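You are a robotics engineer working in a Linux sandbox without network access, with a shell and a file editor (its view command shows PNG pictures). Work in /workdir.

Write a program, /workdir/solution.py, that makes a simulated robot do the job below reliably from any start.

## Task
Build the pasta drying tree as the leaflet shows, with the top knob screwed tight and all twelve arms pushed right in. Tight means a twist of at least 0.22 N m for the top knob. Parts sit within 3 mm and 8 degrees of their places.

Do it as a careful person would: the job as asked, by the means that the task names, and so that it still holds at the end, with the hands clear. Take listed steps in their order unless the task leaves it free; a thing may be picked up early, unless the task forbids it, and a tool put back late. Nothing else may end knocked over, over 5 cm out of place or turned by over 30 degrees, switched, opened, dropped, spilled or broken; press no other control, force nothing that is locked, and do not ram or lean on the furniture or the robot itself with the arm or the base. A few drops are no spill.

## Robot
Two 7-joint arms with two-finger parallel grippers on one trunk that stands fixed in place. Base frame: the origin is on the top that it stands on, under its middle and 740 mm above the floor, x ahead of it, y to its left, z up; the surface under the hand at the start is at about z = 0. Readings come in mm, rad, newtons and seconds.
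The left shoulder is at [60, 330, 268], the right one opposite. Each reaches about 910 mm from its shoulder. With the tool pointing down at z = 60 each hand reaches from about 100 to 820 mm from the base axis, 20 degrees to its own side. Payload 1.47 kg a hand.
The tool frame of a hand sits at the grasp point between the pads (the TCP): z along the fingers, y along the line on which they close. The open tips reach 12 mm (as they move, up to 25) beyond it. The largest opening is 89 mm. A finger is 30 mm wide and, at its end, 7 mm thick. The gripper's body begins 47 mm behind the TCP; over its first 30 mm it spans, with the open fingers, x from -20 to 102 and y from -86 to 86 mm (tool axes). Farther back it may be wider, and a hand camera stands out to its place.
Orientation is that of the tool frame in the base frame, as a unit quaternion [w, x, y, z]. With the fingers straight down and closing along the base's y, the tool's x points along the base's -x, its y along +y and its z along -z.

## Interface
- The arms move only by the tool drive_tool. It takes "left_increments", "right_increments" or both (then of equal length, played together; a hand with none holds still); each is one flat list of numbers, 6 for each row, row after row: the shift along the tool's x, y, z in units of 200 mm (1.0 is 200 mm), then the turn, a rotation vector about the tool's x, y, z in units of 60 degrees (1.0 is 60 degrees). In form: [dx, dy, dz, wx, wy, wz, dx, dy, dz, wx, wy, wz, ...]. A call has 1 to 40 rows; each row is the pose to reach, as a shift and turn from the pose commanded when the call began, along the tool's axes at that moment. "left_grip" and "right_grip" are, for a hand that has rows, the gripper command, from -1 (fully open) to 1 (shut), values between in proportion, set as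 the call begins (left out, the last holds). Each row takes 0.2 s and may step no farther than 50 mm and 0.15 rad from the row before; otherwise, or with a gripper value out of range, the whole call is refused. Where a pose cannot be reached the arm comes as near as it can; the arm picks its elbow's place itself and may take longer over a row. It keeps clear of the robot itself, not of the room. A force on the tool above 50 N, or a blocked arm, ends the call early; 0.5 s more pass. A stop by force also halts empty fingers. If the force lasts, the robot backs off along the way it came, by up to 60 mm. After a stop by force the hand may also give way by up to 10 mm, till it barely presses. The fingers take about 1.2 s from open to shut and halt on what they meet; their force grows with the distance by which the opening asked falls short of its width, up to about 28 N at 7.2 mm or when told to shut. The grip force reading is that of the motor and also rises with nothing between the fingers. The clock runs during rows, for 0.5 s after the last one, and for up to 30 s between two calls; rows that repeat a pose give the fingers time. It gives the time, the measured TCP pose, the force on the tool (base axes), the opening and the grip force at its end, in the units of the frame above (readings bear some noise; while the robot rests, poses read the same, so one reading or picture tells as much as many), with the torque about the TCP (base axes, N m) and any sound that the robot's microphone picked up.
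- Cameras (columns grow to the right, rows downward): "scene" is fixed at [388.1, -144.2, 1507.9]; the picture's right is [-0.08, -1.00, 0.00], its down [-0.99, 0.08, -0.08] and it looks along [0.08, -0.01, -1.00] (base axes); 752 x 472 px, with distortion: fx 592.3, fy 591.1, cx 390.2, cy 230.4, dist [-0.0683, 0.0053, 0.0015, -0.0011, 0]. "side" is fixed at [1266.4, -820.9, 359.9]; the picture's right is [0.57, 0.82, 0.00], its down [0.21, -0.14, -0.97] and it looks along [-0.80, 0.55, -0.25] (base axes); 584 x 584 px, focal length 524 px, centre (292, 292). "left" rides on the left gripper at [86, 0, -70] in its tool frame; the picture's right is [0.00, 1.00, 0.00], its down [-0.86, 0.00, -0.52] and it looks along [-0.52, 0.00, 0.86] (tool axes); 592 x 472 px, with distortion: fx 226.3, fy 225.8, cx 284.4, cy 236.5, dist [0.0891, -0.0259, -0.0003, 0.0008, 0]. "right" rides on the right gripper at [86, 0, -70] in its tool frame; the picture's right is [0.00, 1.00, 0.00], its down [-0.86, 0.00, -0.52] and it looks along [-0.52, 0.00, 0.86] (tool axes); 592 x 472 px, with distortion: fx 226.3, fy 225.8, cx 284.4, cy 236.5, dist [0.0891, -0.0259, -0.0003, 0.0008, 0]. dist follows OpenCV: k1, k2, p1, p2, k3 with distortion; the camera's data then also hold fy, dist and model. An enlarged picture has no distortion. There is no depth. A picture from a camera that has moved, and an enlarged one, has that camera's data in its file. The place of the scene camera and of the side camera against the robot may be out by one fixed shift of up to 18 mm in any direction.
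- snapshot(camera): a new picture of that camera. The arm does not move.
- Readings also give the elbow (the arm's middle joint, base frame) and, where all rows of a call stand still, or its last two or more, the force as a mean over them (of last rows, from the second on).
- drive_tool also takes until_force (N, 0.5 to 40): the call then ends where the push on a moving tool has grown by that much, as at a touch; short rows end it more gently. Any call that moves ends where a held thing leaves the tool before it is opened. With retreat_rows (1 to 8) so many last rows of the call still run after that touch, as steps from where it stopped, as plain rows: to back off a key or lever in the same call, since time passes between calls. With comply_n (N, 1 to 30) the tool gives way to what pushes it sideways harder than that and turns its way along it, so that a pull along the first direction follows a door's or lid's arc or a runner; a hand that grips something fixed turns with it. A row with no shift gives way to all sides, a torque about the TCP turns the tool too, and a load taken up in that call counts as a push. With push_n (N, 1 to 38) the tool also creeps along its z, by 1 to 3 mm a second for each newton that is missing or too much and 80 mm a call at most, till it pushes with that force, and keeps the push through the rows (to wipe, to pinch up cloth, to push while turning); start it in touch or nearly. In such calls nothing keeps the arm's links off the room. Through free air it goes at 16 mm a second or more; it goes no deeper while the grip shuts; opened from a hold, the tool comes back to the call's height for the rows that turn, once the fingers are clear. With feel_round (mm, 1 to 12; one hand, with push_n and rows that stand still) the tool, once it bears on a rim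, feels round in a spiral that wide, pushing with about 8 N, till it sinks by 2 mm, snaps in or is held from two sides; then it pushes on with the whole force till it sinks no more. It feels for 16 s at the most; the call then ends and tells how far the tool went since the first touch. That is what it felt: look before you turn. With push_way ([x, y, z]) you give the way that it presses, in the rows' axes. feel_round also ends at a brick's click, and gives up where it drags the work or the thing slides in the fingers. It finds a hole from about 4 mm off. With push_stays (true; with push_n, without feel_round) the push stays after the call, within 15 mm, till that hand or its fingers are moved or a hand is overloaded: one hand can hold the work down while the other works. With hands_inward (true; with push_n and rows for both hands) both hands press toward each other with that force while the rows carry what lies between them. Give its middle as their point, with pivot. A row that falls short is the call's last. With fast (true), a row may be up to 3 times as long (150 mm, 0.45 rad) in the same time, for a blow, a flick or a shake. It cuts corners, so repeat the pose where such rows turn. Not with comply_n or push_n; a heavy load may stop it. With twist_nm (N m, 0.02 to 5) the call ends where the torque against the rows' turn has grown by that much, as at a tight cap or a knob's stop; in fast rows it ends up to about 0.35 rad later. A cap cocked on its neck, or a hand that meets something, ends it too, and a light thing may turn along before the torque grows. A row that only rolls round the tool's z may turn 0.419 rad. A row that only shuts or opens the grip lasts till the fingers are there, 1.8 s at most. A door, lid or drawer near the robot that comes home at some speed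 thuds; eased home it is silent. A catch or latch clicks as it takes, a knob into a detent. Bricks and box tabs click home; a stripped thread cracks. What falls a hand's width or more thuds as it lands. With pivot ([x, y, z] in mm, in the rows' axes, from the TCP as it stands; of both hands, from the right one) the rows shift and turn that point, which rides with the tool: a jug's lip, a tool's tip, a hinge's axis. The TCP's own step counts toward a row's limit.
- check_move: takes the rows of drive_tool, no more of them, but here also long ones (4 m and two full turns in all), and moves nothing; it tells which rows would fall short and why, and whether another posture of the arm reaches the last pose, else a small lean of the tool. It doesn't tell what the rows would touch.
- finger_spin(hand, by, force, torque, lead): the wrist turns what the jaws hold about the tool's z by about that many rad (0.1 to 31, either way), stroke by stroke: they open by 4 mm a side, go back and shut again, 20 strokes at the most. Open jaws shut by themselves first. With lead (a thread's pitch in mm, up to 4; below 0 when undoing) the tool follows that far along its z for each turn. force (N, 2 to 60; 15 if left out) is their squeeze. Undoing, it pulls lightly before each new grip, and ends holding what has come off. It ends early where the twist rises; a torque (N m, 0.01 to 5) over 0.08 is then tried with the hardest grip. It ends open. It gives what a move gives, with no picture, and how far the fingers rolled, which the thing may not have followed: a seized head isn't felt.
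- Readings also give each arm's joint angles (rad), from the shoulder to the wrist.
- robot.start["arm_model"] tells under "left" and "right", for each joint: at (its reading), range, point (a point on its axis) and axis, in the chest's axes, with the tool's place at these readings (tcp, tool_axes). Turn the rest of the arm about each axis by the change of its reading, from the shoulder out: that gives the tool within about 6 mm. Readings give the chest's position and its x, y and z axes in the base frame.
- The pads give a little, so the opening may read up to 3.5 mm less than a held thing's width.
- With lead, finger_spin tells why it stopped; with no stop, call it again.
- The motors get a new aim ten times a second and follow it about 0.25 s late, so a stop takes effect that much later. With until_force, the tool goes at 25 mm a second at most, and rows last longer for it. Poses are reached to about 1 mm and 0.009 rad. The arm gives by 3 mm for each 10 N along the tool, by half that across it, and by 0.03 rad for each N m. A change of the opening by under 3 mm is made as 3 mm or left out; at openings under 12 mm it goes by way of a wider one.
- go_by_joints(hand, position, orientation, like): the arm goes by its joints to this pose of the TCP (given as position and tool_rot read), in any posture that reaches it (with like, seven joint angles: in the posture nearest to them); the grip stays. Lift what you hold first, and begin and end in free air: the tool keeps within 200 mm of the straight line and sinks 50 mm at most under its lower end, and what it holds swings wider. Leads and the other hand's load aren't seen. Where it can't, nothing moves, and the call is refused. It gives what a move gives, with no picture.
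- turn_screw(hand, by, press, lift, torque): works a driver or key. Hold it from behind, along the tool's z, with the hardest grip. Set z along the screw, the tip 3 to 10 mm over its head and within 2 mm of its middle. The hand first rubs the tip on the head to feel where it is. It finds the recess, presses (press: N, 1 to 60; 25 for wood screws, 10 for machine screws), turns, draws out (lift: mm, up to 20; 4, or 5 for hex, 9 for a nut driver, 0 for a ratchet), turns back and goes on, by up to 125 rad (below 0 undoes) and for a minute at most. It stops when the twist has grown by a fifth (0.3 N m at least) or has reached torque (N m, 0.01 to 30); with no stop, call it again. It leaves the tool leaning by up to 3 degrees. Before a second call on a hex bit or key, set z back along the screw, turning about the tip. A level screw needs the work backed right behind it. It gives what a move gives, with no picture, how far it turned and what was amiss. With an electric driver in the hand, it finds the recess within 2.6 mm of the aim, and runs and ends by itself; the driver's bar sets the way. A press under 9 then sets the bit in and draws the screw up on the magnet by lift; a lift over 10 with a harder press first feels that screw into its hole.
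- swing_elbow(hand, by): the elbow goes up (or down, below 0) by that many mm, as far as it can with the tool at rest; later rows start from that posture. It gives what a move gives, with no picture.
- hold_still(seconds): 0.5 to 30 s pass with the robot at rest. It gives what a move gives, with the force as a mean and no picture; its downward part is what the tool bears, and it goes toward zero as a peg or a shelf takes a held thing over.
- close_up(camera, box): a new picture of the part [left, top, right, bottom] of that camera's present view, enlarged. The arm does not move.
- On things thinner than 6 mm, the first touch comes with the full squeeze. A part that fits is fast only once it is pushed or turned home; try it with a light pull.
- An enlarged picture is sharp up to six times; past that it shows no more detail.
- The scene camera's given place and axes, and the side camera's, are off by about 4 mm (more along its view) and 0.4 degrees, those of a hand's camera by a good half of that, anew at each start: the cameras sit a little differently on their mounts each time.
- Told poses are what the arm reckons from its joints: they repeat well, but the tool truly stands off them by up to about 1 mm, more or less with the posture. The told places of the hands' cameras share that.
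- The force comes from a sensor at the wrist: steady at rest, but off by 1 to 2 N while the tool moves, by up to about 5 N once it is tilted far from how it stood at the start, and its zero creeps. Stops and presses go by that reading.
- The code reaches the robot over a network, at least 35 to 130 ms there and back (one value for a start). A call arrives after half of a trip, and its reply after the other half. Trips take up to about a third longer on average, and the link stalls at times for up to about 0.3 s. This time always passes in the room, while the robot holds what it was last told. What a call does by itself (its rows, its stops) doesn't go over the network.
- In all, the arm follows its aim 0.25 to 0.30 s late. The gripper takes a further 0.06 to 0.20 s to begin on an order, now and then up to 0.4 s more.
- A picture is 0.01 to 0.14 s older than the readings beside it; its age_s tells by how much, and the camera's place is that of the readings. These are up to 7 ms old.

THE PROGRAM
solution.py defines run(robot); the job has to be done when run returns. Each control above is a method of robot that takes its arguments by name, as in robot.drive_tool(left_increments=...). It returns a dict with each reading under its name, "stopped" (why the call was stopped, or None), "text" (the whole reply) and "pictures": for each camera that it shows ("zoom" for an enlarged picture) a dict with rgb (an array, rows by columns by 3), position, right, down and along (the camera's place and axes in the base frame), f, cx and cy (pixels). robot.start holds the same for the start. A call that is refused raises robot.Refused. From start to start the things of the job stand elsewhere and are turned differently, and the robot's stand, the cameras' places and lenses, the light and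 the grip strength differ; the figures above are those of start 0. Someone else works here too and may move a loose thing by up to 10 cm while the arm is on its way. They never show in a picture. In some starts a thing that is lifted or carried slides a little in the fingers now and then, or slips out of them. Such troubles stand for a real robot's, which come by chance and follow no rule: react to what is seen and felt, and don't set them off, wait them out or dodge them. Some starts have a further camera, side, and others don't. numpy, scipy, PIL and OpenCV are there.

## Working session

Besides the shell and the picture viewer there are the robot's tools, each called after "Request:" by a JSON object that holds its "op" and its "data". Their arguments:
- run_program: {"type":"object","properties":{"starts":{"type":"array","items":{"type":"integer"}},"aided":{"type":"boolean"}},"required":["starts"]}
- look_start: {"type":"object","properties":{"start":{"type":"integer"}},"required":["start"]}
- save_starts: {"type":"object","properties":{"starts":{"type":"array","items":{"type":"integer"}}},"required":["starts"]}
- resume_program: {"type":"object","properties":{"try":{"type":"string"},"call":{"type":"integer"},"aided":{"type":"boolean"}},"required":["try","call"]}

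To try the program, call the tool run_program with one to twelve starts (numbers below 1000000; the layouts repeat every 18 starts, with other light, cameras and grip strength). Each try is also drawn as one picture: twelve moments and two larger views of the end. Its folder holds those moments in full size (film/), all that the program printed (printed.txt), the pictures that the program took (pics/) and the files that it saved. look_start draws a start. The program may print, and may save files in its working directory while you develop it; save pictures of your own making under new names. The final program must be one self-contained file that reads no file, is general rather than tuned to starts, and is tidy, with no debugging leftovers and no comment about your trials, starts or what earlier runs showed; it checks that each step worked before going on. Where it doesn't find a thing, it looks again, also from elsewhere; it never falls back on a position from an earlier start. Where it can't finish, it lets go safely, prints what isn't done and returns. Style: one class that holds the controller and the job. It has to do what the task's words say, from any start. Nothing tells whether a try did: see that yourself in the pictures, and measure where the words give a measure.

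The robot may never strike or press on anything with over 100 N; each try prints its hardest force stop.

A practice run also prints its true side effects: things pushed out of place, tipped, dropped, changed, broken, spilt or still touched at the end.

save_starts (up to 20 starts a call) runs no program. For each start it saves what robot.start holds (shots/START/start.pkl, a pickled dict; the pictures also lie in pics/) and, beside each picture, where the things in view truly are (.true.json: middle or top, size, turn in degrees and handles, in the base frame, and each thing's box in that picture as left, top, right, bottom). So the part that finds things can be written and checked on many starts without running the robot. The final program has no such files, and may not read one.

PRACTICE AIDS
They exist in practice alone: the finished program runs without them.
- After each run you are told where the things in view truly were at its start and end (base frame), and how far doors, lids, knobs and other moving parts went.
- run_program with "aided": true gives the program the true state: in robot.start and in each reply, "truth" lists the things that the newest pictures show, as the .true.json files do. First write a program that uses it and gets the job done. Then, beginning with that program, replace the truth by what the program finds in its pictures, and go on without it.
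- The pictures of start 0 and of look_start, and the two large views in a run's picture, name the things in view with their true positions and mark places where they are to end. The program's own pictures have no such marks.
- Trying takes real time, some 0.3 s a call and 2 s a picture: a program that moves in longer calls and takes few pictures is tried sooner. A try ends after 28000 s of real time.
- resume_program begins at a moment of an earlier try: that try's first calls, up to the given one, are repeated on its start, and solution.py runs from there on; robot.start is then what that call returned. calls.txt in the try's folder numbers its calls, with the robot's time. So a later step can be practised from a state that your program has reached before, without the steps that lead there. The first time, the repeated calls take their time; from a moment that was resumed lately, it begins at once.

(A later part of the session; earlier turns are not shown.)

```bash
cd /workdir; cat src/f_job.py | tail -n +261
```

```text
        posts = np.array([(0, 0, 0, 0, 0, 0, 55)] + [np.r_[np.tile(SHOULDER[h] * (1, 1, 0), 2), 64] for h in HANDS])
        ways = [np.vstack([np.linspace(here, via, 12, False), np.linspace(via, self.site, 24)])
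                for via in [(2 * here + self.site) / 3] + [here + 150 * heading(k * 15 * DEG) for k in range(24)]]
        way = max(ways, key=lambda way: min(capsule_gaps(way[3:], posts).min(), 110)
                  - np.linalg.norm(np.diff(way, axis=0), axis=1).sum() / 100)
        height = 8 if (self.free_room()[cells_under(way)] > 80).all() else 40
        rows = carried(max(np.arange(-120, 121, 30) * DEG, key=leeway))
        self.make_way(OTHER[hand], np.array([np.r_[place, place + 400 * UP, 130] for place in way[::5]]))
        self.rise([hand], height, 5)
        for first in range(0, 36, 9):
            self.still_holds(hand)
            if not self.drive({hand: rows[first:first + 9]}):
                break
        self.still_holds(hand)
        self.lower(hand, shift(z=-height - 3) @ self.tool(hand), 14)

    def gather(self):
        """Lays the parts nearer that the tree, once it stands, would keep the hands from."""
        def shut_out(part):
            things = envelope(self.tree, 2 * (part[0] == 'arm' and not self.crowding(middle(*part[:2]))))
            return not any(self.best_grip(hand, part, awkward, things)[0] < 16 for hand in HANDS for awkward in (False, True))

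        for part in list(self.loose):
            if self.setbacks < 3 and part[2] > .6 and shut_out(part) and self.best_take(part, True)[0] < np.inf:
                hand = self.pick_up(part, True)
                self.put_away(hand, hand)
        self.gathered = True

    def seatings(self, name, hold):
        """For each turn in which a part fits: that turn, and the tool's poses on the way there."""
        entry = 44 if name in RODS else 294
        heights = np.array([entry + (60 if name in RODS else 65), entry + 30, SEATS[name][2, 3] + 6 * (name == 'cherry')])
        count = 6 if name in ('post', 'cherry', 'walnut') else 12
        for spin in np.arange(count) * 2 * np.pi / count:
            poses = [self.tree @ shift(SEATS[name][0, 3], 0, z) @ turn(z=spin) @ inv(hold) for z in heights]
            after = [shift(z=-55)] * (name in RODS) + [turn(z=roll) for roll in (1.2, 0, -1.2)] * (name == 'knob')
            yield spin, poses + [poses[-1] @ T for T in after]

    def best_seating(self, hand, name, hold):
        """Cost, turn and tool poses of the best way to fit a part; the wand's fingers have to pass the post."""
        options = [(self.effort(hand, poses, load=(name, hold), things=self.standing()[int(name not in RODS):])
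                    + 6 * max(0, .3 + poses[-1][:3, 2] @ self.tree[:3, 0]) * (name == 'wand'), spin, poses)
                   for spin, poses in self.seatings(name, hold)]
        return min(options, key=lambda option: option[0])

    def over_tree(self):
        """The space that a hand needs over the tree, as capsules."""
        return [np.r_[put(self.tree, [300 * UP, 500 * UP]).ravel(), 125]]

    def mount_part(self, name):
        """Puts one of the trunk's parts in its place. The knob stays in the fingers."""
        later = {hand: self.best_seating(hand, name, inv(self.grips(name, shift(z=22), False)[0]))[0] for hand in HANDS}
        user = min(HANDS, key=later.get)
        if not self.holder(name):
            part = self.find(name)
            if self.best_take(part, False, later)[0] > self.best_take(part, True)[0] + later[user] + 6:
                self.put_away(self.pick_up(part, True), user)
            self.pick_up(self.find(name), False, later)
        hand = self.holder(name)
        hold = self.held[hand][1]
        _, spin, poses = self.best_seating(hand, name, hold)
        entry = shift(SEATS[name][0, 3], 0, 44 if name in RODS else 294)
        view = [np.r_[put(self.tree @ entry, (0, 0, 0)), put(poses[0], CAMERA[:3, 3]), 50]] + self.over_tree()
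        self.passing[hand] = self.setbacks % 2 == 1
        self.reach(hand, poses, view, things=self.standing()[int(name not in RODS):])
        if name == 'knob':
            self.screw(hand, self.free_roll(hand, -1))
            spin = bearing((inv(self.tree) @ self.tool(hand) @ hold)[:3, 0])
        aim, beyond = self.aim_part(hand, entry, spin)
        if not any(self.slide_in(hand, shift(*aside * beyond) @ aim) for aside in (0, 2.3, -2.3, 4.6, -4.6)):
            self.rise([hand], 60, 15)
            raise RuntimeError(f'the {name} does not go in')
        self.passing[hand] = False
        if name in RODS:
            self.drop_rod(hand)
        elif name != 'knob':
            self.let_go(hand, up=365 - self.tool(hand)[2, 3])
        self.fitted.append(name)

    def aim_part(self, hand, entry, spin):
        """Holds a part over its place. Returns its pose as it enters, and the way in which the camera is least sure."""
        name, hold = self.held[hand]
        frame = self.tree @ entry
        self.go({hand: frame @ shift(z=14 if name in RODS else 65) @ turn(z=spin) @ inv(hold)}, 15)
        if name == 'post':
            shapes, shown, sigma = [(SHAPES['foot'], inv(entry))], (26, -26, 4), [6, 6, .5, 1e-4, 1e-4, .08]
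        elif name == 'wand':
            shapes, shown, sigma = [(CUP, shift(z=-26))], (20, -26, 4), [4, 4, .5, 1e-4, 1e-4, 1e-4]
        else:
            shapes, shown, sigma = [(self.stack(185), inv(entry))], (30, -75, 4), [4, 4, .5, .01, .01, .05]
        picture = self.check_hold(hand, put(frame, np.vstack([rim(shown[0], False, 8)[0] + z * UP for z in shown[1:]])))
        frame = self.locate(hand, picture, shapes, frame, sigma)[0]
        if name != 'wand':
            self.tree = frame @ inv(entry)
            self.tree[2, 3] = 0
        return frame @ turn(z=spin), unit((frame - picture['eye'])[:3, 3] * (1, 1, 0))

    def slide_in(self, hand, frame):
        """Lowers the held part from the pose at which it enters; tells whether it went in. If not, it is lifted again."""
        name, hold = self.held[hand]
        self.move({hand: frame @ shift(z=10) @ inv(hold)}, 15, 0)
        self.move({hand: frame @ shift(z=4) @ inv(hold)}, 4)
        self.tare([hand])
        seat = SEATS[name][2, 3] - (44 if name in RODS else 294) + {'cherry': 6, 'knob': 7.5}.get(name, 0)
        frames, holds = {hand: frame}, {hand: hold}
        for _ in range(4):
            careful = (0, 100) if name in RODS + ('knob',) else (-seat - 16, 100)
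            self.lower(hand, frames[hand] @ shift(z=seat - 2 * (name != 'cherry')) @ inv(hold), 5, careful)
            self.still_holds(hand)
            height = (inv(frame) @ self.tool(hand) @ hold)[2, 3]
            self.log('seat', name, height, height - seat, self.force(hand))  #D
            if name == 'knob':
                return self.start_thread(hand)
            if height < (-7 if name == 'post' else seat + 2.5):
                return True
            if not self.wriggle(frames, holds, height - 2.5):
                break
        self.rise([hand], 6 - self.press(frames, holds, 0)[0][0], 5)
        return False

    def wriggle(self, frames, holds, floor):
        """Turns a part that is stuck to and fro under a light push; tells whether it sank to floor."""
        hand, = frames
        twists = [side * (base + step) for base in range(0, 6 + 12 * min(self.setbacks, 2), 6)
                  for side in (1, -1) for step in (3, 6)]
        for change in np.diff([0] + twists) * DEG:
            if self.press(frames, holds, 6, floor)[0][0] < floor:
                return True
            turned = frames[hand] @ turn(z=change)
            self.move({hand: turned @ inv(frames[hand]) @ self.tool(hand)})
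            frames[hand] = turned
        return self.press(frames, holds, 6, floor)[0][0] < floor

    def drop_rod(self, hand):
        """Lets the post or the wand, which a firm grip may jam, slide home by its weight, and makes sure that it did."""
        name, gripping = self.held[hand][0], self.tool(hand)
        seat = self.tree @ SEATS[name]
        self.grip([hand], GRIPS[name][0] + 6, 2)
        self.let_go(hand, 55, 40)
        picture = self.picture(hand, put(seat, [(x, y, z) for x in (-20, 20) for y in (-20, 20) for z in (15, .9 * length(name))]))
        x, share = fit(lambda x: [(SHAPES[name], seat @ nudge(x), picture)], [2, 2, 8, .02, .02, .05])
        self.log('stands', name, x[:3], np.degrees(x[3:]), share)  #D
        self.draw(picture, [(SHAPES[name], seat @ nudge(x))])  #D
        if share[0] < .4:
            self.suspect(self.tree[:3, 3], 250)
            raise RuntimeError(f'the {name} does not stand')
        if name == 'post' and x[2] > 4:
            self.move({hand: gripping @ shift(z=-40)})
            self.move({hand: gripping}, 10)
            self.grip([hand], 0, 1)
            self.held[hand] = name, inv(self.tool(hand)) @ seat @ nudge(x)
            self.rise([hand], 60, 8)
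            raise RuntimeError('the post is stuck')

    def free_roll(self, hand, side):
        """How far the tool can roll to one side, with the arm, which swings along, clear of everything."""
        things, other = self.standing(), self.as_capsules(OTHER[hand], self.joints(OTHER[hand]))
        Q, angle = self.joints(hand)[None], 0.
        least = min(10, self.clearance(hand, Q, things, other, 0, True)[0] - 5)
        while side * (Q[0] * MIRROR[hand])[6] < 2.2 and abs(angle) < 6:
            Q, there = follow(hand, Q, self.tool(hand) @ turn(z=angle + side * .15))
            if not there[0] or joint_room(Q).min() < .1 or self.clearance(hand, Q, things, other, 0, True)[0] < least:
                break
            angle += side * .15
        return angle

    def screw(self, hand, angle, lead=0., rest=0, **options):
        """Turns the tool clockwise about the tree's axis and lowers it along a thread; tells whether it got there."""
        angles = np.linspace(0, -angle, int(abs(angle) / .14) + 2)[1:]
        rows = [self.tree @ shift(z=lead * a / (2 * np.pi)) @ turn(z=a) @ inv(self.tree) @ self.tool(hand) for a in angles]
        return self.drive({hand: rows + rows[-1:] * rest}, **options)

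    def bear_down(self, hand, force):
        """Pushes what the hand holds straight down with a force."""
        self.press({hand: shift(*self.tool(hand)[:3, 3])}, {hand: pose(R=self.tool(hand)[:3, :3].T)}, force)

    def start_thread(self, hand):
        """Gives the knob a first turn, and tells by a light pull whether its thread has caught."""
        self.bear_down(hand, 4)
        self.screw(hand, self.free_roll(hand, 1), PITCH, twist_nm=.15)
        self.bear_down(hand, 0)
        self.move({hand: shift(z=3) @ self.tool(hand)}, 3, 3)
        caught = (self.force(hand) - self.zero[hand])[2] < -.9
        self.log('thread', self.force(hand) - self.zero[hand], self.tool(hand)[:3, 3], self.joints(hand))  #D
        self.rise([hand], -3 if caught else 6, 3)
        if not caught:
            self.screw(hand, self.free_roll(hand, -1), twist_nm=.15)
        return caught

    def screw_knob(self):
        """Turns the knob down in strokes till it is tight. Bearing down on it keeps the foot from turning along."""
        def twist():
            return self.now[hand + '_torque'][2] - free

        hand = self.holder('knob')
        if not hand:
            self.fitted.remove('knob')
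            raise RuntimeError('the knob is gone')
        for _ in range(40):
            self.grip([hand], 48)
            T, back = self.tool(hand), self.free_roll(hand, -1)
            centred = downward(np.r_[self.tree[:2, 3], T[2, 3]], bearing(T[:3, 0]))
            self.move({hand: centred}, rest=0)
            self.drive({hand: [self.tool(hand) @ turn(z=a) for a in np.linspace(0, back, int(abs(back) / .4) + 2)[1:]]})
            self.tare([hand])
            free = self.now[hand + '_torque'][2]
            self.grip([hand], 0, 1)
            self.still_holds(hand)
            ran = self.screw(hand, self.free_roll(hand, 1), PITCH, twist_nm=.12)
            self.log('stroke', self.tool(hand)[:3, 3], self.joints(hand), self.force(hand), round(twist(), 3), self.opening(hand), ran)  #D
            if not ran:
                self.bear_down(hand, 8)
                twists = []
                while len(twists) < 20 and max(twists, default=0) < .3:
                    self.screw(hand, .03, rest=2)
                    twists.append(twist())
                self.log('twists', np.array(twists), self.force(hand), self.tool(hand)[:3, 3])  #D
                if max(twists) > .26:
                    self.tight = True
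                    self.let_go(hand, up=60)
                    return
        raise RuntimeError('the knob does not get tight')
```

```bash
cd /workdir; cat src/g_arms.py src/h_main.py
```

```text
    # ----- the arms

    def racked(self, T):
        """Tells whether an arm lies in a rack, rather than on the table or the foot."""
        return middle('arm', T)[2] > 19 and abs(T[2, 2]) < 2.5 * DEG and self.crowding(middle('arm', T)) < 20

    def choose_arm(self, hand):
        """The taker, the arm, the grip and its awkwardness for the next arm that a hand is to get, or None.

        Each hand uses the arms on its own side, and first those that the tree will overhang."""
        def farness(part):
            return np.subtract(*(np.linalg.norm(middle(*part[:2]) - SHOULDER[h]) for h in (hand, OTHER[hand])))

        share = sum(hole not in self.arms or hole + 6 not in self.arms for hole in range(6))
        least, choice = np.inf, None
        for rank, part in enumerate(sorted((part for part in self.loose if part[0] == 'arm'), key=farness)):
            stray = not self.racked(part[1])
            urgency = self.crowding(middle(*part[:2])) * (3 if stray and self.slots and part[2] > .6 else 1)
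            for taker, awkward in product(HANDS, (False, True)[stray:]):
                toil = (rank / 4 + 25 * (rank >= share) + 20 * max(0, .8 - part[2]) - urgency + 8 * (taker != hand)
                        + 99 * bool(self.held[taker]) + (12 if self.slots else 40) * (awkward or taker != hand))
                if toil < least:
                    cost, grip = self.best_grip(taker, part, awkward)
                    if cost + toil < least:
                        least, choice = cost + toil, (taker, part, grip, awkward)
        self.log('choose_arm', hand, least, (choice[0], middle(*choice[1][:2]), choice[3]) if choice else [(middle(*p[:2]).round(), p[2]) for p in self.loose])  #D
        return choice

    def fetch_arm(self, hand):
        """Takes an arm out of a rack. One that lies elsewhere or out of this hand's reach is first brought to a rack."""
        for _ in range(7):
            choice = self.choose_arm(hand)
            if choice is None:
                self.forget(*(part for part in self.loose if part[0] == 'arm'))
                self.suspect(self.tree[:3, 3], 500)
                break
            taker, guess, grip, awkward = choice
            if self.held[taker]:
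                self.put_away(taker, hand)
                continue
            part = self.hover(taker, guess, grip)
            if self.racked(part[1]) == self.racked(guess[1]):
                self.take(taker, part, awkward)
                if awkward or taker != hand:
                    self.put_away(taker, hand)
                if self.racked(part[1]):
                    self.slots.append(level(middle(*part[:2]) * (1, 1, 0) + 22 * UP, part[1][:3, 2] * (1, 1, 0)) @ shift(z=-75))
                if self.held[hand]:
                    return
        raise RuntimeError(f'the {hand} hand did not get an arm')

    def plan_pair(self, tree, hole, samples=90):
        """The cost and the postures for both hands to fill a pair of holes."""
        things = envelope(tree, 2 - hole % 2)
        stages = [shift(0, up, out) @ ARM_GRIP for up, out in ((70, 45), (0, HOME), (28, 105))] + [shift(z=HOME) @ END_PUSH]
        found = []
        for hand, end in pair(hole).items():
            poses = [tree @ hole_frame(end) @ T for T in stages]
            cost, ways = self.distinct(hand, *self.postures(hand, poses, things, samples=samples, width=24), 14, .02)
            if not len(cost):
                return np.inf, None
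            centres, radii = (part[..., 7:len(ARM_BALLS), :] for part in np.split(
                np.array([[self.as_capsules(hand, q)[:, 3:] for q in way] for way in ways]), [3], axis=3))
            found.append((cost, ways, centres, radii[0, 0, :, 0]))
        (cost_l, ways_l, centres_l, radii_l), (cost_r, ways_r, centres_r, radii_r) = found
        apart = np.linalg.norm(centres_l[:, None, :, :, None] - centres_r[None, :, :, None], axis=-1)
        gap = (apart - radii_l[:, None] - radii_r).min((2, 3, 4))
        cost = np.where(gap > 25, np.maximum(cost_l[:, None], cost_r) + (np.maximum(0, 60 - gap) / 18) ** 2, np.inf)
        i, j = np.unravel_index(np.argmin(cost), cost.shape)
        return cost[i, j], {'left': ways_l[i], 'right': ways_r[j]}

    def facing_costs(self, site):
        """The cost of filling a pair of holes at a site, for each of the facings; it counts their neighbours in."""
        costs = np.minimum([self.plan_pair(shift(*site) @ turn(z=facing), 0, 45)[0] for facing in FACINGS], 30)
        return .8 * costs + .2 * ndimage.maximum_filter1d(costs, 3, mode='constant', cval=30)

    def open_holes(self):
        """The holes of the pairs that are not done: those of the lower hub as long as it has any."""
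        holes = [hole for hole in range(12) if not all(self.arms.get(end) for end in pair(hole).values())]
        return [hole for hole in holes if hole % 2] or holes

    def choose_pair(self):
        """The right hand's hole of the pair to be filled next. Turns the tree if no pair is handy."""
        def ease(hole, angle=0.):
            return np.interp(wrap(bearing(self.tree[:3, 0]) + angle + hole * 30 * DEG), FACINGS, self.ease, 30, 30)

        if self.ease is None or self.setbacks > 1:
            self.ease = self.facing_costs(self.tree[:3, 3])
            self.log('ease', self.ease.round(1))  #D
        holes = self.open_holes()
        holes = [hole for hole in holes if any(end in self.arms for end in pair(hole).values())] or holes
        for _ in range(2):
            if min(map(ease, holes)) > self.ease.min() + 1:
                for hand in (hand for hand in HANDS if self.held[hand]):
                    self.put_away(hand, hand)
                self.turn_tree(min(np.arange(-90, 91, 5) * DEG, key=lambda angle: min(ease(hole, angle) for hole in holes) + abs(angle) / 3))
        best = min(holes, key=ease)
        self.log('pair', best, round(np.degrees(wrap(bearing(self.tree[:3, 0]) + best * 30 * DEG))), ease(best))  #D
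        for hand, end in pair(best).items():
            if self.held[hand] and end in self.arms:
                self.put_away(hand, hand)
        return best

    def locate_hub(self, hand, picture, hole):
        """The tree's frame as a picture of a hole's hub shows it, and how sure that is."""
        hub, holes = shift(z=hole_frame(hole)[2, 3]), range(hole % 2, 12, 2)
        shapes = [(self.stack(hub[2, 3] - 20, [h for h in holes if h not in self.arms]), inv(hub))]
        shapes += [(SHAPES['arm'], inv(hub) @ hole_frame(h) @ shift(z=HOME)) for h in self.arms if self.arms[h]]
        frame, share = self.locate(hand, picture, shapes, self.tree @ hub, [4, 4, .5, .01, .01, .07])
        return frame @ inv(hub), share

    def locate_hole(self, hand, picture, tree, hole):
        """The frame of a hole, from its hub alone: the arms, which have some play, only hide parts of it."""
        hub = shift(z=hole_frame(hole)[2, 3])
        rods = np.array([capsule('arm', tree @ hole_frame(h) @ shift(z=HOME + 12)) for h in self.arms]).reshape(-1, 7)
        shape = self.stack(hub[2, 3] - 20, [h for h in range(hole % 2, 12, 2) if h not in self.arms])
        picture = dict(picture, blockers=np.vstack([picture['blockers'], beads(rods + [0, 0, 0, 0, 0, 0, 2])]))
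        frame = self.locate(hand, picture, [(shape, inv(hub))], tree @ hub, [1.5, 1.5, .5, .01, .01, .05])[0]
        return frame @ inv(hub) @ hole_frame(hole)

    def around_hole(self, hole, out):
        """Points that frame a hub and the line out of one of its holes."""
        return put(self.tree @ hole_frame(hole), [(x, y, z) for x in (-36, 36) for y in (-16, 16) for z in (-25, out)])

    def face_pair(self, hole):
        """Brings the hands to two opposite holes, with the empty ones open."""
        cost, ways = self.plan_pair(self.tree, hole)
        self.log('face', hole, cost)  #D
        if cost == np.inf or not any(self.enter(hand, ways[hand]) and self.travel(OTHER[hand], ways[OTHER[hand]][0])
                                     for hand in HANDS):
            raise RuntimeError('the hands found no way to the tree')
        empty = [hand for hand in HANDS if not self.held[hand]]
        if empty:
            self.grip(empty, 38)

    def aim_pair(self, hole):
        """The frames of two opposite holes, as each hand's camera shows them. An empty hand takes hold of the arm there."""
        def viewpoint(hand, end):
            """A held arm is seen best beside the trunk, on the side away from the wand."""
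            aside = np.copysign(35, -hole_frame(end)[0, 0])
            return self.tree @ hole_frame(end) @ (shift(aside, 35, 45) if self.held[hand] else shift(0, 45, 30)) @ ARM_GRIP

        for _ in range(3):
            self.go({hand: viewpoint(hand, end) for hand, end in pair(hole).items()}, 15)
            pictures = {hand: self.check_hold(hand, self.around_hole(end, 60)) if self.held[hand]
                        else self.picture(hand, self.around_hole(end, 190)) for hand, end in pair(hole).items()}
            sights = {hand: self.locate_hub(hand, pictures[hand], end) for hand, end in pair(hole).items()}
            if self.settle(sights):
                break
        frames = {hand: self.locate_hole(hand, pictures[hand], sights[hand][0], end) if self.held[hand]
                  else sights[hand][0] @ hole_frame(end) for hand, end in pair(hole).items()}
        self.go({hand: frames[hand] @ (shift(z=45) @ inv(self.held[hand][1]) if self.held[hand] else shift(0, 25, HOME) @ ARM_GRIP)
                 for hand in HANDS}, 15)
        for hand, end in pair(hole).items():
            if not self.held[hand]:
                self.steady_arm(hand, end, frames[hand])
        return frames

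    def steady_arm(self, hand, hole, frame):
        """Takes hold of the arm that sticks in a hole, and lifts it level."""
        self.go({hand: frame @ shift(0, 0 if self.arms[hole] else -6, HOME) @ ARM_GRIP}, 5, until_force=5)
        self.tare([hand])
        self.grip([hand], 0, 1)
        if abs(self.opening(hand) - GRIPS['arm'][0]) > 4:
            self.grip([hand], 38)
            self.rise(HANDS, 75, 15)
            self.miss_arm(hole)
        self.move({hand: frame @ shift(z=HOME) @ ARM_GRIP}, 3)

    def miss_arm(self, hole):
        """Notes that an arm has fallen from a hole, and ends the step."""
        del self.arms[hole]
        self.suspect(put(self.tree @ hole_frame(hole), 90 * UP), 200)
        raise RuntimeError('an arm is missing from its hole')

    def settle(self, sights):
        """Takes the mean of the tree's frames that the cameras tell, if they agree, else the surer one; tells which."""
        (worse, _), (better, _) = sorted(sights.values(), key=lambda sight: sight[1])
        apart = offset(inv(better) @ worse)
        agree = np.linalg.norm(apart[:3]) < 5 and abs(apart[5]) < 4 * DEG
        self.tree = better @ nudge(agree * apart / 2)
        self.tree[2, 3] = 0
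        return agree

    def turn_tree(self, angle):
        """Turns the tree where it stands, by its upper hub, with the fingers over two empty holes."""
        def look():
            self.tree = self.locate_hub(hand, self.picture(hand, put(self.tree, rim(100, False, 8)[0] + 260 * UP)), 0)[0]
            self.tree[2, 3] = 0

        slack, (width, wide, height) = np.copysign(WIND_UP, angle), GRIPS['walnut']
        stages = [shift(z=80)] + [turn(z=a) for a in np.linspace(0, angle + slack, 4)]
        grips = [downward(put(SEATS['walnut'], height * UP), (hole + 3) * 30 * DEG) for hole in range(0, 12, 2)
                 if not any(end in self.arms for end in pair(hole).values())]
        options = dict(things=self.standing()[:0], width=wide)
        cost, hand, grip = min(((self.effort(hand, [self.tree @ T @ grip for T in stages], **options), hand, grip)
                                for hand in HANDS for grip in grips), key=lambda option: option[0], default=(np.inf,) * 3)
        self.log('turn', np.degrees(angle), hand, cost)  #D
        if cost == np.inf:
            return
        sweep = [np.r_[put(self.tree, [240 * UP, 255 * UP]).ravel(), 170]]
        self.reach(hand, [self.tree @ T @ grip for T in stages], self.over_tree() + sweep, **options)
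        self.move({hand: self.tree @ stages[0] @ grip}, width=wide, rest=2)
        look()
        self.move({hand: self.tree @ shift(z=50) @ grip})
        if self.lower(hand, self.tree @ grip, 5):
            self.grip([hand], 0, 1)
        start, gripped = self.tool(hand), abs(self.opening(hand) - width) < 3.5
        if gripped:
            self.screw(hand, -angle - slack, rest=2)
            self.log('  torque', self.now[hand + '_torque'], self.force(hand))  #D
            self.screw(hand, slack, rest=1)
            self.log('  torque', self.now[hand + '_torque'], self.force(hand))  #D
            self.tree = self.tree @ turn(z=offset(self.tool(hand) @ inv(start))[5])
        self.grip([hand], wide, 1)
        self.rise([hand], 80, 15)
        look()
        if not gripped:
            raise RuntimeError(f'the {hand} hand did not get hold of the hub')

    def start_pair(self, hole):
        """Sticks the held arms into two opposite holes and presses them as far as the fingers' friction allows.

        The hub floats between the two hands, so only the sum of their distances from it tells whether a tip went in."""
        frames = self.aim_pair(hole)
        holds = {hand: inv(self.tool(hand)) @ frames[hand] @ shift(z=HOME) for hand in HANDS}
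        loose = [hand for hand in HANDS if self.held[hand]]
        apart = RIM + (RIM if len(loose) == 2 else HOME)
        for across, up in TAPS:
            holds.update({hand: self.held[hand][1] @ turn(x=-up / 200) @ shift(-across, -up) for hand in loose})
            self.go({hand: frames[hand] @ shift(z=RIM + 4 if hand in loose else min(apart - RIM, 24)) @ inv(holds[hand])
                     for hand in HANDS}, 6)
            self.tare(loose)
            felt = dict(frames)
            reached = self.press(felt, holds, 10, apart - 5)[0].sum()
            self.log('tap', across, up, loose, apart, reached)  #D
            if reached > apart - 3.2:
                self.press(felt, holds, 0)
                continue
            radii, pushes = self.press(felt, holds, 18, 2 * HOME + 10 * len(loose) - 8)
            for (hand, end), pull in zip(pair(hole).items(), self.press(felt, holds, -3)[1]):
                if hand in loose and pull < -1.2:
                    self.held[hand], self.arms[end], frames[hand] = None, False, felt[hand]
            loose = [hand for hand in HANDS if self.held[hand]]
            apart = max(radii.sum() + .8, (RIM + HOME - 1) * (pushes.min() < 12))
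            self.log('entered', loose, radii.sum(), pushes)  #D
            if not loose:
                break
        if loose:
            self.move({hand: frames[hand] @ shift(z=48 if hand in loose else min(apart - RIM, 24)) @ inv(holds[hand])
                       for hand in HANDS}, 6)
        else:
            self.press(frames, holds, 30, 2 * HOME - 2)
            self.press(frames, holds, 0)
        if len(loose) < 2:
            self.grip([hand for hand in HANDS if hand not in loose], 38, 1)
        if loose:
            self.rise(HANDS, 75, 15)
            self.passing.update(dict.fromkeys(loose, self.setbacks % 2 == 1))
            raise RuntimeError('an arm did not go into its hole')

    def inspect_pair(self, hole):
        """Measures two opposite arms from two places each. Returns the holes' frames and the arms' poses."""
        def placed(x):
            return frames[hand] @ shift(z=26) @ turn(x=x[1] + .02, y=x[2]) @ shift(z=x[0] - 11)

        pictures, sights, frames, poses = {hand: [] for hand in HANDS}, {}, {}, {}
        for up, out in ((28, 28), (28, 105)):
            self.go({hand: self.tree @ hole_frame(end) @ shift(0, up, out) @ ARM_GRIP for hand, end in pair(hole).items()}, 20)
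            for hand, end in pair(hole).items():
                pictures[hand].append(self.picture(hand, self.around_hole(end, 185)))
        for hand, end in pair(hole).items():
            sights[hand] = self.locate_hub(hand, pictures[hand][0], end)
            frames[hand] = sights[hand][0] @ hole_frame(end)
            x, share = fit(lambda x: [(shape, T, picture) for picture in pictures[hand] for shape, T in (
                (SHAPES['arm'], placed(x)), (self.stack(200), sights[hand][0]))], [5, .045, .03])
            poses[hand] = placed(np.r_[np.clip(x[0], -2, 10), x[1:]])
            self.log('inspect', hand, offset(inv(frames[hand]) @ poses[hand])[2:5] * (1, 57.3, 57.3), share)  #D
            for picture in pictures[hand]:  #D
                self.draw(picture, [(SHAPES['arm'], poses[hand])])  #D
            if share[::2].mean() < .45:
                self.rise(HANDS, 45)
                self.miss_arm(end)
        self.settle(sights)
        return frames, poses

    def push_pair(self, frames, poses):
        """Pushes two opposite arms by their outer ends, lifting them level first; tells whether they feel right in."""
        holds = dict.fromkeys(HANDS, inv(END_PUSH))
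        self.go({hand: poses[hand] @ shift(0, 4, 28) @ END_PUSH for hand in HANDS}, 15, width=0)
        self.go({hand: poses[hand] @ shift(z=4) @ END_PUSH for hand in HANDS}, 8)
        self.tare(HANDS)
        self.press(poses, holds, 4, -12)
        self.move({hand: frames[hand] @ shift(z=(inv(frames[hand]) @ self.tool(hand) @ holds[hand])[2, 3]) @ END_PUSH
                   for hand in HANDS}, 3)
        for force in (37, 45):
            radii, pushes = self.press(frames, holds, force, 2 * HOME - 8)
            self.log('pressed', radii, radii.sum(), pushes)  #D
            if radii.sum() < 2 * HOME - 2:
                break
        self.press(frames, holds, 0)
        self.move({hand: frames[hand] @ shift(0, 5, 40) @ END_PUSH for hand in HANDS}, 10, 0)
        self.move({hand: frames[hand] @ shift(0, 40, 95) @ ARM_GRIP for hand in HANDS}, 15, 0, width=38)
        return pushes.min() > 33 and abs(radii.sum() - 2 * HOME + 3.5) < 2.3

    def fit_pair(self):
        """Fills two opposite holes at once, so that the two pushes cancel and the tree stays standing."""
        missing = 12 - len(self.arms) - sum(map(bool, self.held.values()))
        if not self.search({'arm': missing}, 1):
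            self.search({'arm': min(missing, 2)}, 8)
        hole = self.choose_pair()
        for hand, end in list(pair(hole).items()) * 2:
            if end not in self.arms and not self.held[hand]:
                self.fetch_arm(hand)
        if not all(self.held[hand] or end in self.arms for hand, end in pair(hole).items()):
            raise RuntimeError('the hands did not get an arm each')
        self.face_pair(hole)
        if any(self.held.values()):
            self.start_pair(hole)
        for pushes in range(3):
            frames, poses = self.inspect_pair(hole)
            home = pushes and all((inv(frames[hand]) @ poses[hand])[2, 3] < HOME + 1.4 for hand in HANDS)
            home = home or (pushes < 2 and self.push_pair(frames, poses))
            if home:
                break
        self.rise(HANDS, 45)
        if not home:
            raise RuntimeError('two arms are not right in')
        self.arms.update(dict.fromkeys(pair(hole).values(), True))

    # ----- the whole job

    def prepare(self):
        """Raises the hands, measures their cameras, maps the room and looks for the parts."""
        if self.room is None:
            goals = {}
            for hand in HANDS:
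                out = (self.tool(hand)[:3, 3] - SHOULDER[hand]) * (1, 1, 0)
                goals[hand] = pose(SHOULDER[hand] * (1, 1, 0) + unit(out) * min(np.linalg.norm(out), 560)
                                   + (430 + 30 * self.setbacks) * UP, self.tool(hand)[:3, :3])
            self.move(goals, 35, width=90)
            for hand in HANDS:
                self.calibrate(hand)
            for hand in HANDS:
                self.chart(hand, min((self.tool(hand) @ shift(y=y) for y in (90, -90)),
                                     key=lambda T: np.linalg.norm(T[:3, 3] - SHOULDER[hand])))
        self.search({name: 12 if name == 'arm' else 1 for name in LOOKS}, 10, .6)
        self.log('loose', sorted((name, middle(name, T).round().tolist(), round(c, 2)) for name, T, c in self.loose))  #D
        self.ready = True

    def steps_left(self):
        """What remains to be done, in the leaflet's order: words and action for each step."""
        steps = [('look for the parts', self.prepare)] * (not self.ready)
        steps += [('stand the foot', self.place_foot)] * (self.tree is None)
        steps += [('bring far parts nearer', self.gather)] * (not self.gathered)
        steps += [(f'fit the {name}', partial(self.mount_part, name)) for name in SEATS if name not in self.fitted]
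        steps += [('screw the knob tight', self.screw_knob)] * (not self.tight)
        loose = sum(not self.arms.get(hole) for hole in range(12))
        return steps + [(f'push in {loose} arms', self.fit_pair)] * bool(loose)

    def build(self):
        """Works through the steps. One that fails is tried again, several times."""
        while self.steps_left() and self.setbacks < 9:
            words, step = self.steps_left()[0]
            self.checkpoint(words)  #D
            try:
                for hand in (hand for hand in HANDS if self.held[hand] and self.passing[hand]):
                    self.put_away(hand, hand)
                step()
                self.setbacks, self.dead_ends = 0, []
            except (RuntimeError, self.robot.Refused) as trouble:
                print(f'Could not {words}: {trouble}')
                self.setbacks += 1
        self.finish()
        if self.steps_left():
            print('Not done:', '; '.join(words for words, _ in self.steps_left()))
        else:
            print('The tree is built.')

    def finish(self):
        """Puts down what the hands still hold and takes them clear."""
        for hand in HANDS:
            for _ in range(3):
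                try:
                    if self.held[hand] and self.held[hand][0] in self.fitted + ['foot']:
                        self.let_go(hand)
                    elif self.held[hand]:
                        self.put_away(hand, hand)
                    if self.tree is not None:
                        self.make_way(hand, np.array([np.r_[self.tree[:3, 3], put(self.tree, 200 * UP), 170]]))
                    break
                except (RuntimeError, self.robot.Refused) as trouble:
                    print(f'Could not clear the {hand} hand: {trouble}')


def run(robot):
    TreeBuilder(robot).build()
```

```bash
cd /workdir; cat src/d_robot.py
```

```text
class TreeBuilder:
    """Drives the robot and builds the tree. A step that fails raises RuntimeError and can be tried again."""

    def __init__(self, robot):
        self.robot = robot
        self.now = robot.start
        self.random = np.random.default_rng(0)
        self.lens, self.mount = {}, {}  # for each hand: a whole picture of its camera, and that camera's place
        self.held = dict.fromkeys(HANDS)  # name and pose in the tool frame
        self.source = {}  # where each hand took its part
        self.passing = {}  # for each hand: does it hold its part only to lay it elsewhere
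        self.zero = {}  # each hand's force reading in free air
        self.cloud = np.zeros((0, 3))  # points of the room
        self.known = np.zeros(MAP_SHAPE[:2], bool)  # cells that the robot has been over
        self.room = None  # the distance to the nearest furniture, for each cell and height
        self.table = np.zeros(MAP_SHAPE[:2], bool)
        self.bare = np.zeros(MAP_SHAPE[:2], int)  # above 0 where most pictures showed nothing but table
        self.unseen = np.ones(MAP_SHAPE[:2])
        self.loose = []  # name, pose and certainty of the parts on the table
        self.phantoms = []  # name and place of sightings that a closer look did not bear out
        self.slots = []  # empty places in the racks
        self.ready, self.gathered, self.setbacks = False, False, 0
        self.dead_ends = []  # postures to which no way was found during the present step
        self.site = self.ease = None  # where the tree is to stand, and the costs of the facings there
        self.tree = None  # the foot's frame, once it stands where the tree is built
        self.fitted, self.tight = [], False
        self.arms = {}  # for each filled hole: is its arm right in

    # ----- readings and plain moves

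    def call(self, name, **arguments):
        reply = getattr(self.robot, name)(**arguments)
        if 'left_position' in reply:
            self.now = reply
        return reply

    def tool(self, hand):
        w, x, y, z = self.now[hand + '_tool_rot']
        return pose(self.now[hand + '_position'], Rotation.from_quat([x, y, z, w]).as_matrix())

    def joints(self, hand):
        return np.array(self.now[hand + '_joint angles'])

    def force(self, hand):
        return np.array(self.now[hand + '_force'])

    def opening(self, hand):
        return self.now[hand + '_opening']

    def drive(self, rows, width=None, **options):
        """Plays equally long lists of tool poses, one for each hand given; tells whether they ran to their end."""
        for first in range(0, len(next(iter(rows.values()))), 40):
            arguments = dict(options)
            for hand, poses in rows.items():
                steps = [offset(inv(self.tool(hand)) @ T) / np.repeat([200, 60 * DEG], 3) for T in poses[first:first + 40]]
                arguments[hand + '_increments'] = np.ravel(steps).tolist()
                if width is not None:
                    arguments[hand + '_grip'] = float(np.clip(1 - width / 44.6, -1, 1))
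            reply = self.call('drive_tool', **arguments)
            if reply['stopped'] or 'out of reach' in reply['text']:
                return False
        return True

    def move(self, goals, step=25., rest=1, **options):
        """Moves the tools straight to their goals, then rests for some rows."""
        ways = {hand: offset(inv(self.tool(hand)) @ T) for hand, T in goals.items()}
        n = 1 + int(max(max(np.linalg.norm(v[:3]) / step, np.linalg.norm(v[3:]) / .1) for v in ways.values()))
        return self.drive({hand: [self.tool(hand) @ nudge(v * min(i / n, 1)) for i in range(1, n + 1 + rest)]
                           for hand, v in ways.items()}, **options)

    def go(self, goals, step=25., **options):
        """A move that has to arrive."""
        self.move(goals, step, **options)
        for hand, T in goals.items():
            if np.abs(offset(inv(T) @ self.tool(hand)) * np.repeat([1, 100], 3)).max() > 5:
                raise RuntimeError(f'the {hand} hand did not get to its place')

    def rise(self, hands, height, step=25., **options):
        return self.move({hand: shift(z=height) @ self.tool(hand) for hand in hands}, step, 0, **options)

    def grip(self, hands, width, rest=0):
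        self.drive({hand: [self.tool(hand)] * (1 + rest) for hand in hands}, width)

    def lower(self, hand, goal, force, careful=(0, 12)):
        """Goes to goal till the tool meets something, slowest within the given distances from it; tells if it got there."""
        start, rows = self.tool(hand), []
        way = offset(inv(goal) @ start)
        whole = left = np.linalg.norm(way[:3])
        while left > 0:
            left = max(0, left - (2 if careful[0] <= left - 2 <= careful[1] else 5))
            rows.append(goal @ nudge(way * left / whole))
        return self.drive({hand: rows + [goal]}, until_force=force)

    def tare(self, hands):
        self.grip(hands, None, 2)
        self.zero.update({hand: self.force(hand) for hand in hands})

    def press(self, frames, holds, force, floor=-np.inf):
        """Feeds parts into holes in short steps, giving way sideways, till they push with a force; below 0 it pulls.

        Each hand's frame has z out of its hole, and its hold is the part's pose in the tool frame. Two hands are
        kept in balance. It also ends where the sum of the parts' z sinks to floor. Returns these z and the pushes."""
        hands = list(frames)
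        for step in range(40):
            errors = np.array([offset(inv(frames[hand]) @ self.tool(hand) @ holds[hand]) for hand in hands])
            felt = np.array([(self.force(hand) - self.zero[hand]) @ frames[hand][:3, :3] for hand in hands])
            heights, pushes = errors[:, 2], felt[:, 2]
            self.log('   ', force, errors[:, :3].ravel().round(1), np.degrees(errors[:, 3:]).ravel().round(1), felt.ravel().round(1))  #D
            if step == 0:
                first = heights
            if force > 0:
                drifts = pushes.min() > 25 and np.ptp(heights - first) > 8
                there = pushes.min() > force - 1 or heights.sum() < floor or np.abs(felt[:, :2]).max() > 12 or drifts
            else:
                there = pushes.max() < force + 1 or (heights - first).max() > 13
            if there or (step and self.now['stopped']):
                break
            advance = np.clip(.55 * (np.clip(force, pushes.max() - 7, pushes.min() + 4) - pushes), -4, 2.2)
            if force > 0 and pushes.min() < .8:
                advance = np.where(pushes > 1.4, .55 * (1.4 - pushes), advance)
            if force > 0 and pushes.max() < 2:
                advance[heights < heights.max() - 4] = 0
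                advance /= 5 if np.abs(errors[:, :2]).max() > 1.2 and step % 3 < 2 else 1
            slack = np.sign(felt[:, :2]) * np.maximum(np.abs(felt[:, :2]) - .6, 0) * (pushes < 8)[:, None]
            rows = {}
            for hand, error, aside, ahead in zip(hands, errors, .25 * slack, advance):
                goal = nudge(np.r_[.4 * error[:2] + aside, error[2] - ahead, .4 * error[3:]])
                rows[hand] = [frames[hand] @ goal @ inv(holds[hand])] * 2
                frames[hand] = frames[hand] @ shift(*aside)
            self.drive(rows)
        return heights, pushes

    # ----- keeping clear

    def balls(self, hand, Q, width=None, load=None):
        """Centres and radii of balls that cover the arm, its fingers and what they carry."""
        half = (self.opening(hand) if width is None else width) / 2
        fingers = [(7, 0, side * y, z, r) for side in (1, -1)
                   for y, z, r in ((half + 3, 6, 16), (half + 16, -22, 20), (half / 2 + 36, -48, 20))]
        table = np.vstack([ARM_BALLS * [1, 1, MIRROR[hand][0], 1, 1], fingers])
        load = load or self.held[hand]
        if load:
            name, hold = load
            shell = cover(name)
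            table = np.vstack([table, np.c_[np.full(len(shell), 7), put(hold, shell[:, :3]), shell[:, 3]]])
        P, R = link_frames(hand, Q)
        link = table[:, 0].astype(int)
        return P[:, link] + np.einsum('nkij,kj->nki', R[:, link], table[:, 1:4]), table[:, 4]

    def as_capsules(self, hand, q, **hand_state):
        centres, radii = self.balls(hand, q, **hand_state)
        return np.c_[centres[0], centres[0], radii]

    def clearance(self, hand, Q, things, other, floor=45., working=False, **hand_state):
        """The least gap of each posture to the room, the things, the other arm and the arm's own root.

        At work the fingers and their load may come close to the table and the things."""
        centres, radii = self.balls(hand, Q, **hand_state)
        body = len(ARM_BALLS)
        near = slice(4, body if working else None)
        gaps = [capsule_gaps(centres[:, 4:], other) - radii[4:] - 15,
                capsule_gaps(centres[:, 4:], MAST) - radii[4:] - (0 if working else 8),
                capsule_gaps(centres[:, near], things) - radii[near] if len(things) else np.full((len(centres), 1), 999.),
                centres[:, near, 2][:, 5:] - radii[near][5:] - floor,
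                (np.linalg.norm(centres[:, 17:, None] - centres[:, None, :9], axis=3) - radii[17:, None]
                 - radii[:9]).min(2) - 10]
        if self.room is not None:
            cells = ((centres[:, 5:] - MAP_CORNER) / MAP_CELL).reshape(-1, 3).T
            free = ndimage.map_coordinates(self.room, cells, order=1, mode='nearest').reshape(len(centres), -1) - radii[5:]
            free[:, :2] *= 3  # next to the shoulder a small gap is enough
            gaps.append(free)
        return np.min([gap.min(1) for gap in gaps], 0)

    def postures(self, hand, poses, things=None, other=None, floors=None, samples=90, **hand_state):
        """Rates the ways to pass through some tool poses: the first in free air, the others at work.

        Returns the costs and, for each way, its posture at every pose; the cheapest way comes first."""
        things = self.standing() if things is None else things
        other = self.as_capsules(OTHER[hand], self.joints(OTHER[hand]))[:4] if other is None else other
        Q = solve_joints(hand, poses[0], samples)
        Q = Q[(link_frames(hand, Q)[0][:, 3, 2] > 300) & (joint_room(Q).min(1) > .12)]
        ways, cost = Q[:, None], np.zeros(len(Q))
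        for i, T in enumerate(poses):
            if not len(ways):
                break
            Q, there = follow(hand, ways[:, -1], T)
            gap = self.clearance(hand, Q, things, other, floors[i] if floors else 30 * (i == 0), i > 0, **hand_state)
            elbow = link_frames(hand, Q)[0][:, 3, 2]
            strain = (25 * (np.maximum(0, .55 - joint_room(Q)) ** 2).sum(1) + 12 * np.maximum(0, 1.1 - Q[:, 3]) ** 2
                      + (np.maximum(0, 40 - gap) / 18) ** 2 + (560 - elbow) / 90 + np.abs(Q - ways[:, -1]).max(1) ** 2)
            ok = there & (gap > 6) & (joint_room(Q).min(1) > .12) & (Q[:, 3] > .65)
            ways, cost = np.concatenate([ways, Q[:, None]], 1)[ok], np.maximum(cost, strain)[ok]
        order = np.argsort(cost)
        return cost[order], ways[order, 1:]

    def is_free(self, hand, poses):
        """Tells whether the arm, from its present posture, can work at each of some tool poses."""
        Q, there = map(np.concatenate, zip(*(follow(hand, self.joints(hand)[None], T) for T in poses)))
        other = self.as_capsules(OTHER[hand], self.joints(OTHER[hand]))
        return there.all() and self.clearance(hand, Q, self.standing(), other, 0, True).min() > 6

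    def route(self, hand, goal, floor, most):
        """A list of postures from the present one to goal, with straight free legs between them, or None."""
        start, things = self.joints(hand), self.standing()
        other = self.as_capsules(OTHER[hand], self.joints(OTHER[hand]))
        ends = self.clearance(hand, [start, goal], things, other, floor)

        def free(a, b):
            Q = np.linspace(a, b, int(np.abs(b - a).max() / .025) + 2)
            # The margin shrinks toward the two ends, down to what they have themselves.
            margin = np.minimum(ends[0] - 1 + 60 * np.abs(Q - start).max(1), ends[1] - 1 + 60 * np.abs(Q - goal).max(1))
            return (self.clearance(hand, Q, things, other, floor) > np.minimum(margin, most)).all()

        def escapes(q):
            T = tool_pose(hand, q)
            for back, rise in ((0, 130), (70, 0), (60, 100), (140, 40), (0, 260)):
                Q, there = follow(hand, q[None], shift(z=rise) @ T @ shift(z=-back))
                if there[0] and joint_room(Q).min() > .05 and free(q, Q[0]):
                    yield Q[0], 0

        if ends[1] < -10:
            return None
        if free(start, goal):
            return [start, goal]
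        trees = [[(start, None), *escapes(start)], [(goal, None), *escapes(goal)]]
        links = [(i, j) for i in range(len(trees[0])) for j in range(len(trees[1]))]
        link = next((pair for pair in links if free(trees[0][pair[0]][0], trees[1][pair[1]][0])), None)
        for attempt in range(900):
            if link:
                break
            side = attempt % 2
            spread = .5 + min(attempt / 200, 1.5)
            target = np.clip(start + (goal - start) * self.random.random() + self.random.normal(0, spread, 7),
                             LOWEST + .1, HIGHEST - .1)
            i = int(np.argmin([np.linalg.norm(q - target) for q, _ in trees[side]]))
            q = trees[side][i][0]
            new = q + (target - q) * min(1, .7 / np.linalg.norm(target - q))
            if link_frames(hand, new)[0][0, 3, 2] < 300 or not free(q, new):
                continue
            trees[side].append((new, i))
            j = int(np.argmin([np.linalg.norm(q - new) for q, _ in trees[1 - side]]))
            if free(new, trees[1 - side][j][0]):
                link = (j, len(trees[1]) - 1) if side else (len(trees[0]) - 1, j)
        if not link:
            return None
        halves = []
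        for tree, i in zip(trees, link):
            halves.append([])
            while i is not None:
                q, i = tree[i]
                halves[-1].append(q)
        path, short = halves[0][::-1] + halves[1], [start]
        while len(path) > 1:
            path = path[next(i for i in range(len(path) - 1, 0, -1) if i == 1 or free(path[0], path[i])):]
            short.append(path[0])
        return short

    def swing(self, hand, q):
        """Takes the arm by its joints to a posture close by; tells whether it got there."""
        T, came = tool_pose(hand, q), self.joints(hand)
        x, y, z, w = Rotation.from_matrix(T[:3, :3]).as_quat().tolist()
        try:
            reply = self.call('go_by_joints', hand=hand, position=T[:3, 3].tolist(), orientation=[w, x, y, z], like=q.tolist())
        except self.robot.Refused:
            return False
        if self.held[hand]:
            self.still_holds(hand)
        if reply['stopped'] and 'left the tool' not in reply['text']:
            self.move({hand: tool_pose(hand, .3 * came + .7 * self.joints(hand))})
            raise RuntimeError(f'the {hand} arm met something')
        return np.abs(self.joints(hand) - q).max() < .35

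    def travel(self, hand, goal, floor=45.):
        """Takes the arm to the posture goal through free air; tells whether it got there."""
        for stride in (1., .5, .25):
            path = self.route(hand, goal, floor, 28) or self.route(hand, goal, floor, 10)
            if path is None:
                break
            if all(self.swing(hand, q) for a, b in zip(path, path[1:])
                   for q in np.linspace(a, b, int(np.abs(b - a).max() / stride) + 2)[1:]):
                return True
        self.log('no route', hand, goal, path is None)  #D
        self.dead_ends.append((hand, goal))
        return False

    def distinct(self, hand, cost, ways, most, inertia=.12):
        """Some clearly different ways that are cheap and near to the arm's posture, with their costs."""
        if not len(cost):
            return cost, ways
        cost, chosen = cost + inertia * ((ways[:, 0] - self.joints(hand)) ** 2).sum(1), []
        cost += 5 * sum(np.abs(ways[:, 0] - q).max(1) < .5 for other, q in self.dead_ends if other == hand)
        for i in np.argsort(cost):
            if len(chosen) < most and all(np.abs(ways[i, 0] - ways[j, 0]).max() > .2 + 1.5 / most for j in chosen):
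                chosen.append(i)
        return cost[chosen], ways[chosen]

    def make_way(self, hand, zone, margin=45):
        """Takes an arm out of a zone of capsules, unless it is clear of it."""
        def gaps(Q):
            centres, radii = self.balls(hand, Q)
            return (capsule_gaps(centres[:, 4:], zone) - radii[4:] + 15 * (np.arange(4, len(radii)) < 7)).min(1)

        if gaps(self.joints(hand))[0] > margin:
            return
        other = self.as_capsules(OTHER[hand], self.joints(OTHER[hand]))
        outward = np.sign(SHOULDER[hand][1])
        options = [self.postures(hand, [downward(SHOULDER[hand] + radius * heading(outward * way * DEG) + rise * UP, side * DEG)],
                                 other=other, samples=30)
                   for radius, rise in ((260, 260), (400, 220)) for way in (-10, 20, 50, 80) for side in (0, 120, 240)]
        cost, ways = (np.concatenate(part) for part in zip(*options))
        if len(cost):
            cost = cost + (np.maximum(0, margin + 80 - gaps(ways[:, 0])) / 40) ** 2
            any(self.travel(hand, way[0]) for way in self.distinct(hand, cost, ways, 3)[1])

    def enter(self, hand, way, view=()):
        """Takes the arm to the first posture of a way, with the other arm clear of that way and of a view."""
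        zone = np.vstack([self.as_capsules(hand, q) for q in way] + list(view))
        self.make_way(OTHER[hand], zone, 30)
        if self.travel(hand, way[0]):
            return True
        passage = [self.as_capsules(hand, q) for q in np.linspace(self.joints(hand), way[0], 6)]
        self.make_way(OTHER[hand], np.vstack([zone] + passage), 120)
        return self.travel(hand, way[0])

    def try_reach(self, hand, poses, view=(), **options):
        """Takes the tool to the first of the poses, in a posture from which it can pass through the others."""
        return any(self.enter(hand, way, view) for way in self.distinct(hand, *self.postures(hand, poses, **options), 3)[1])

    def reach(self, hand, poses, view=(), **options):
        """The same, where it has to get there."""
        if not self.try_reach(hand, poses, view, **options):
            raise RuntimeError(f'the {hand} hand found no way')

    def effort(self, hand, poses, **options):
        """The cost of the best way through some poses, from where the arm is."""
        return min(self.distinct(hand, *self.postures(hand, poses, samples=45, **options), 1)[0], default=np.inf)

    def standing(self):
        """Capsules for as much of the tree as is built."""
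        if self.tree is None:
            return np.zeros((0, 7))
        return np.array([capsule(name, self.tree @ SEATS[name]) for name in self.fitted]
                        + [capsule('arm', self.tree @ hole_frame(hole) @ shift(z=HOME + 3)) for hole in self.arms]
                        ).reshape(-1, 7)
```

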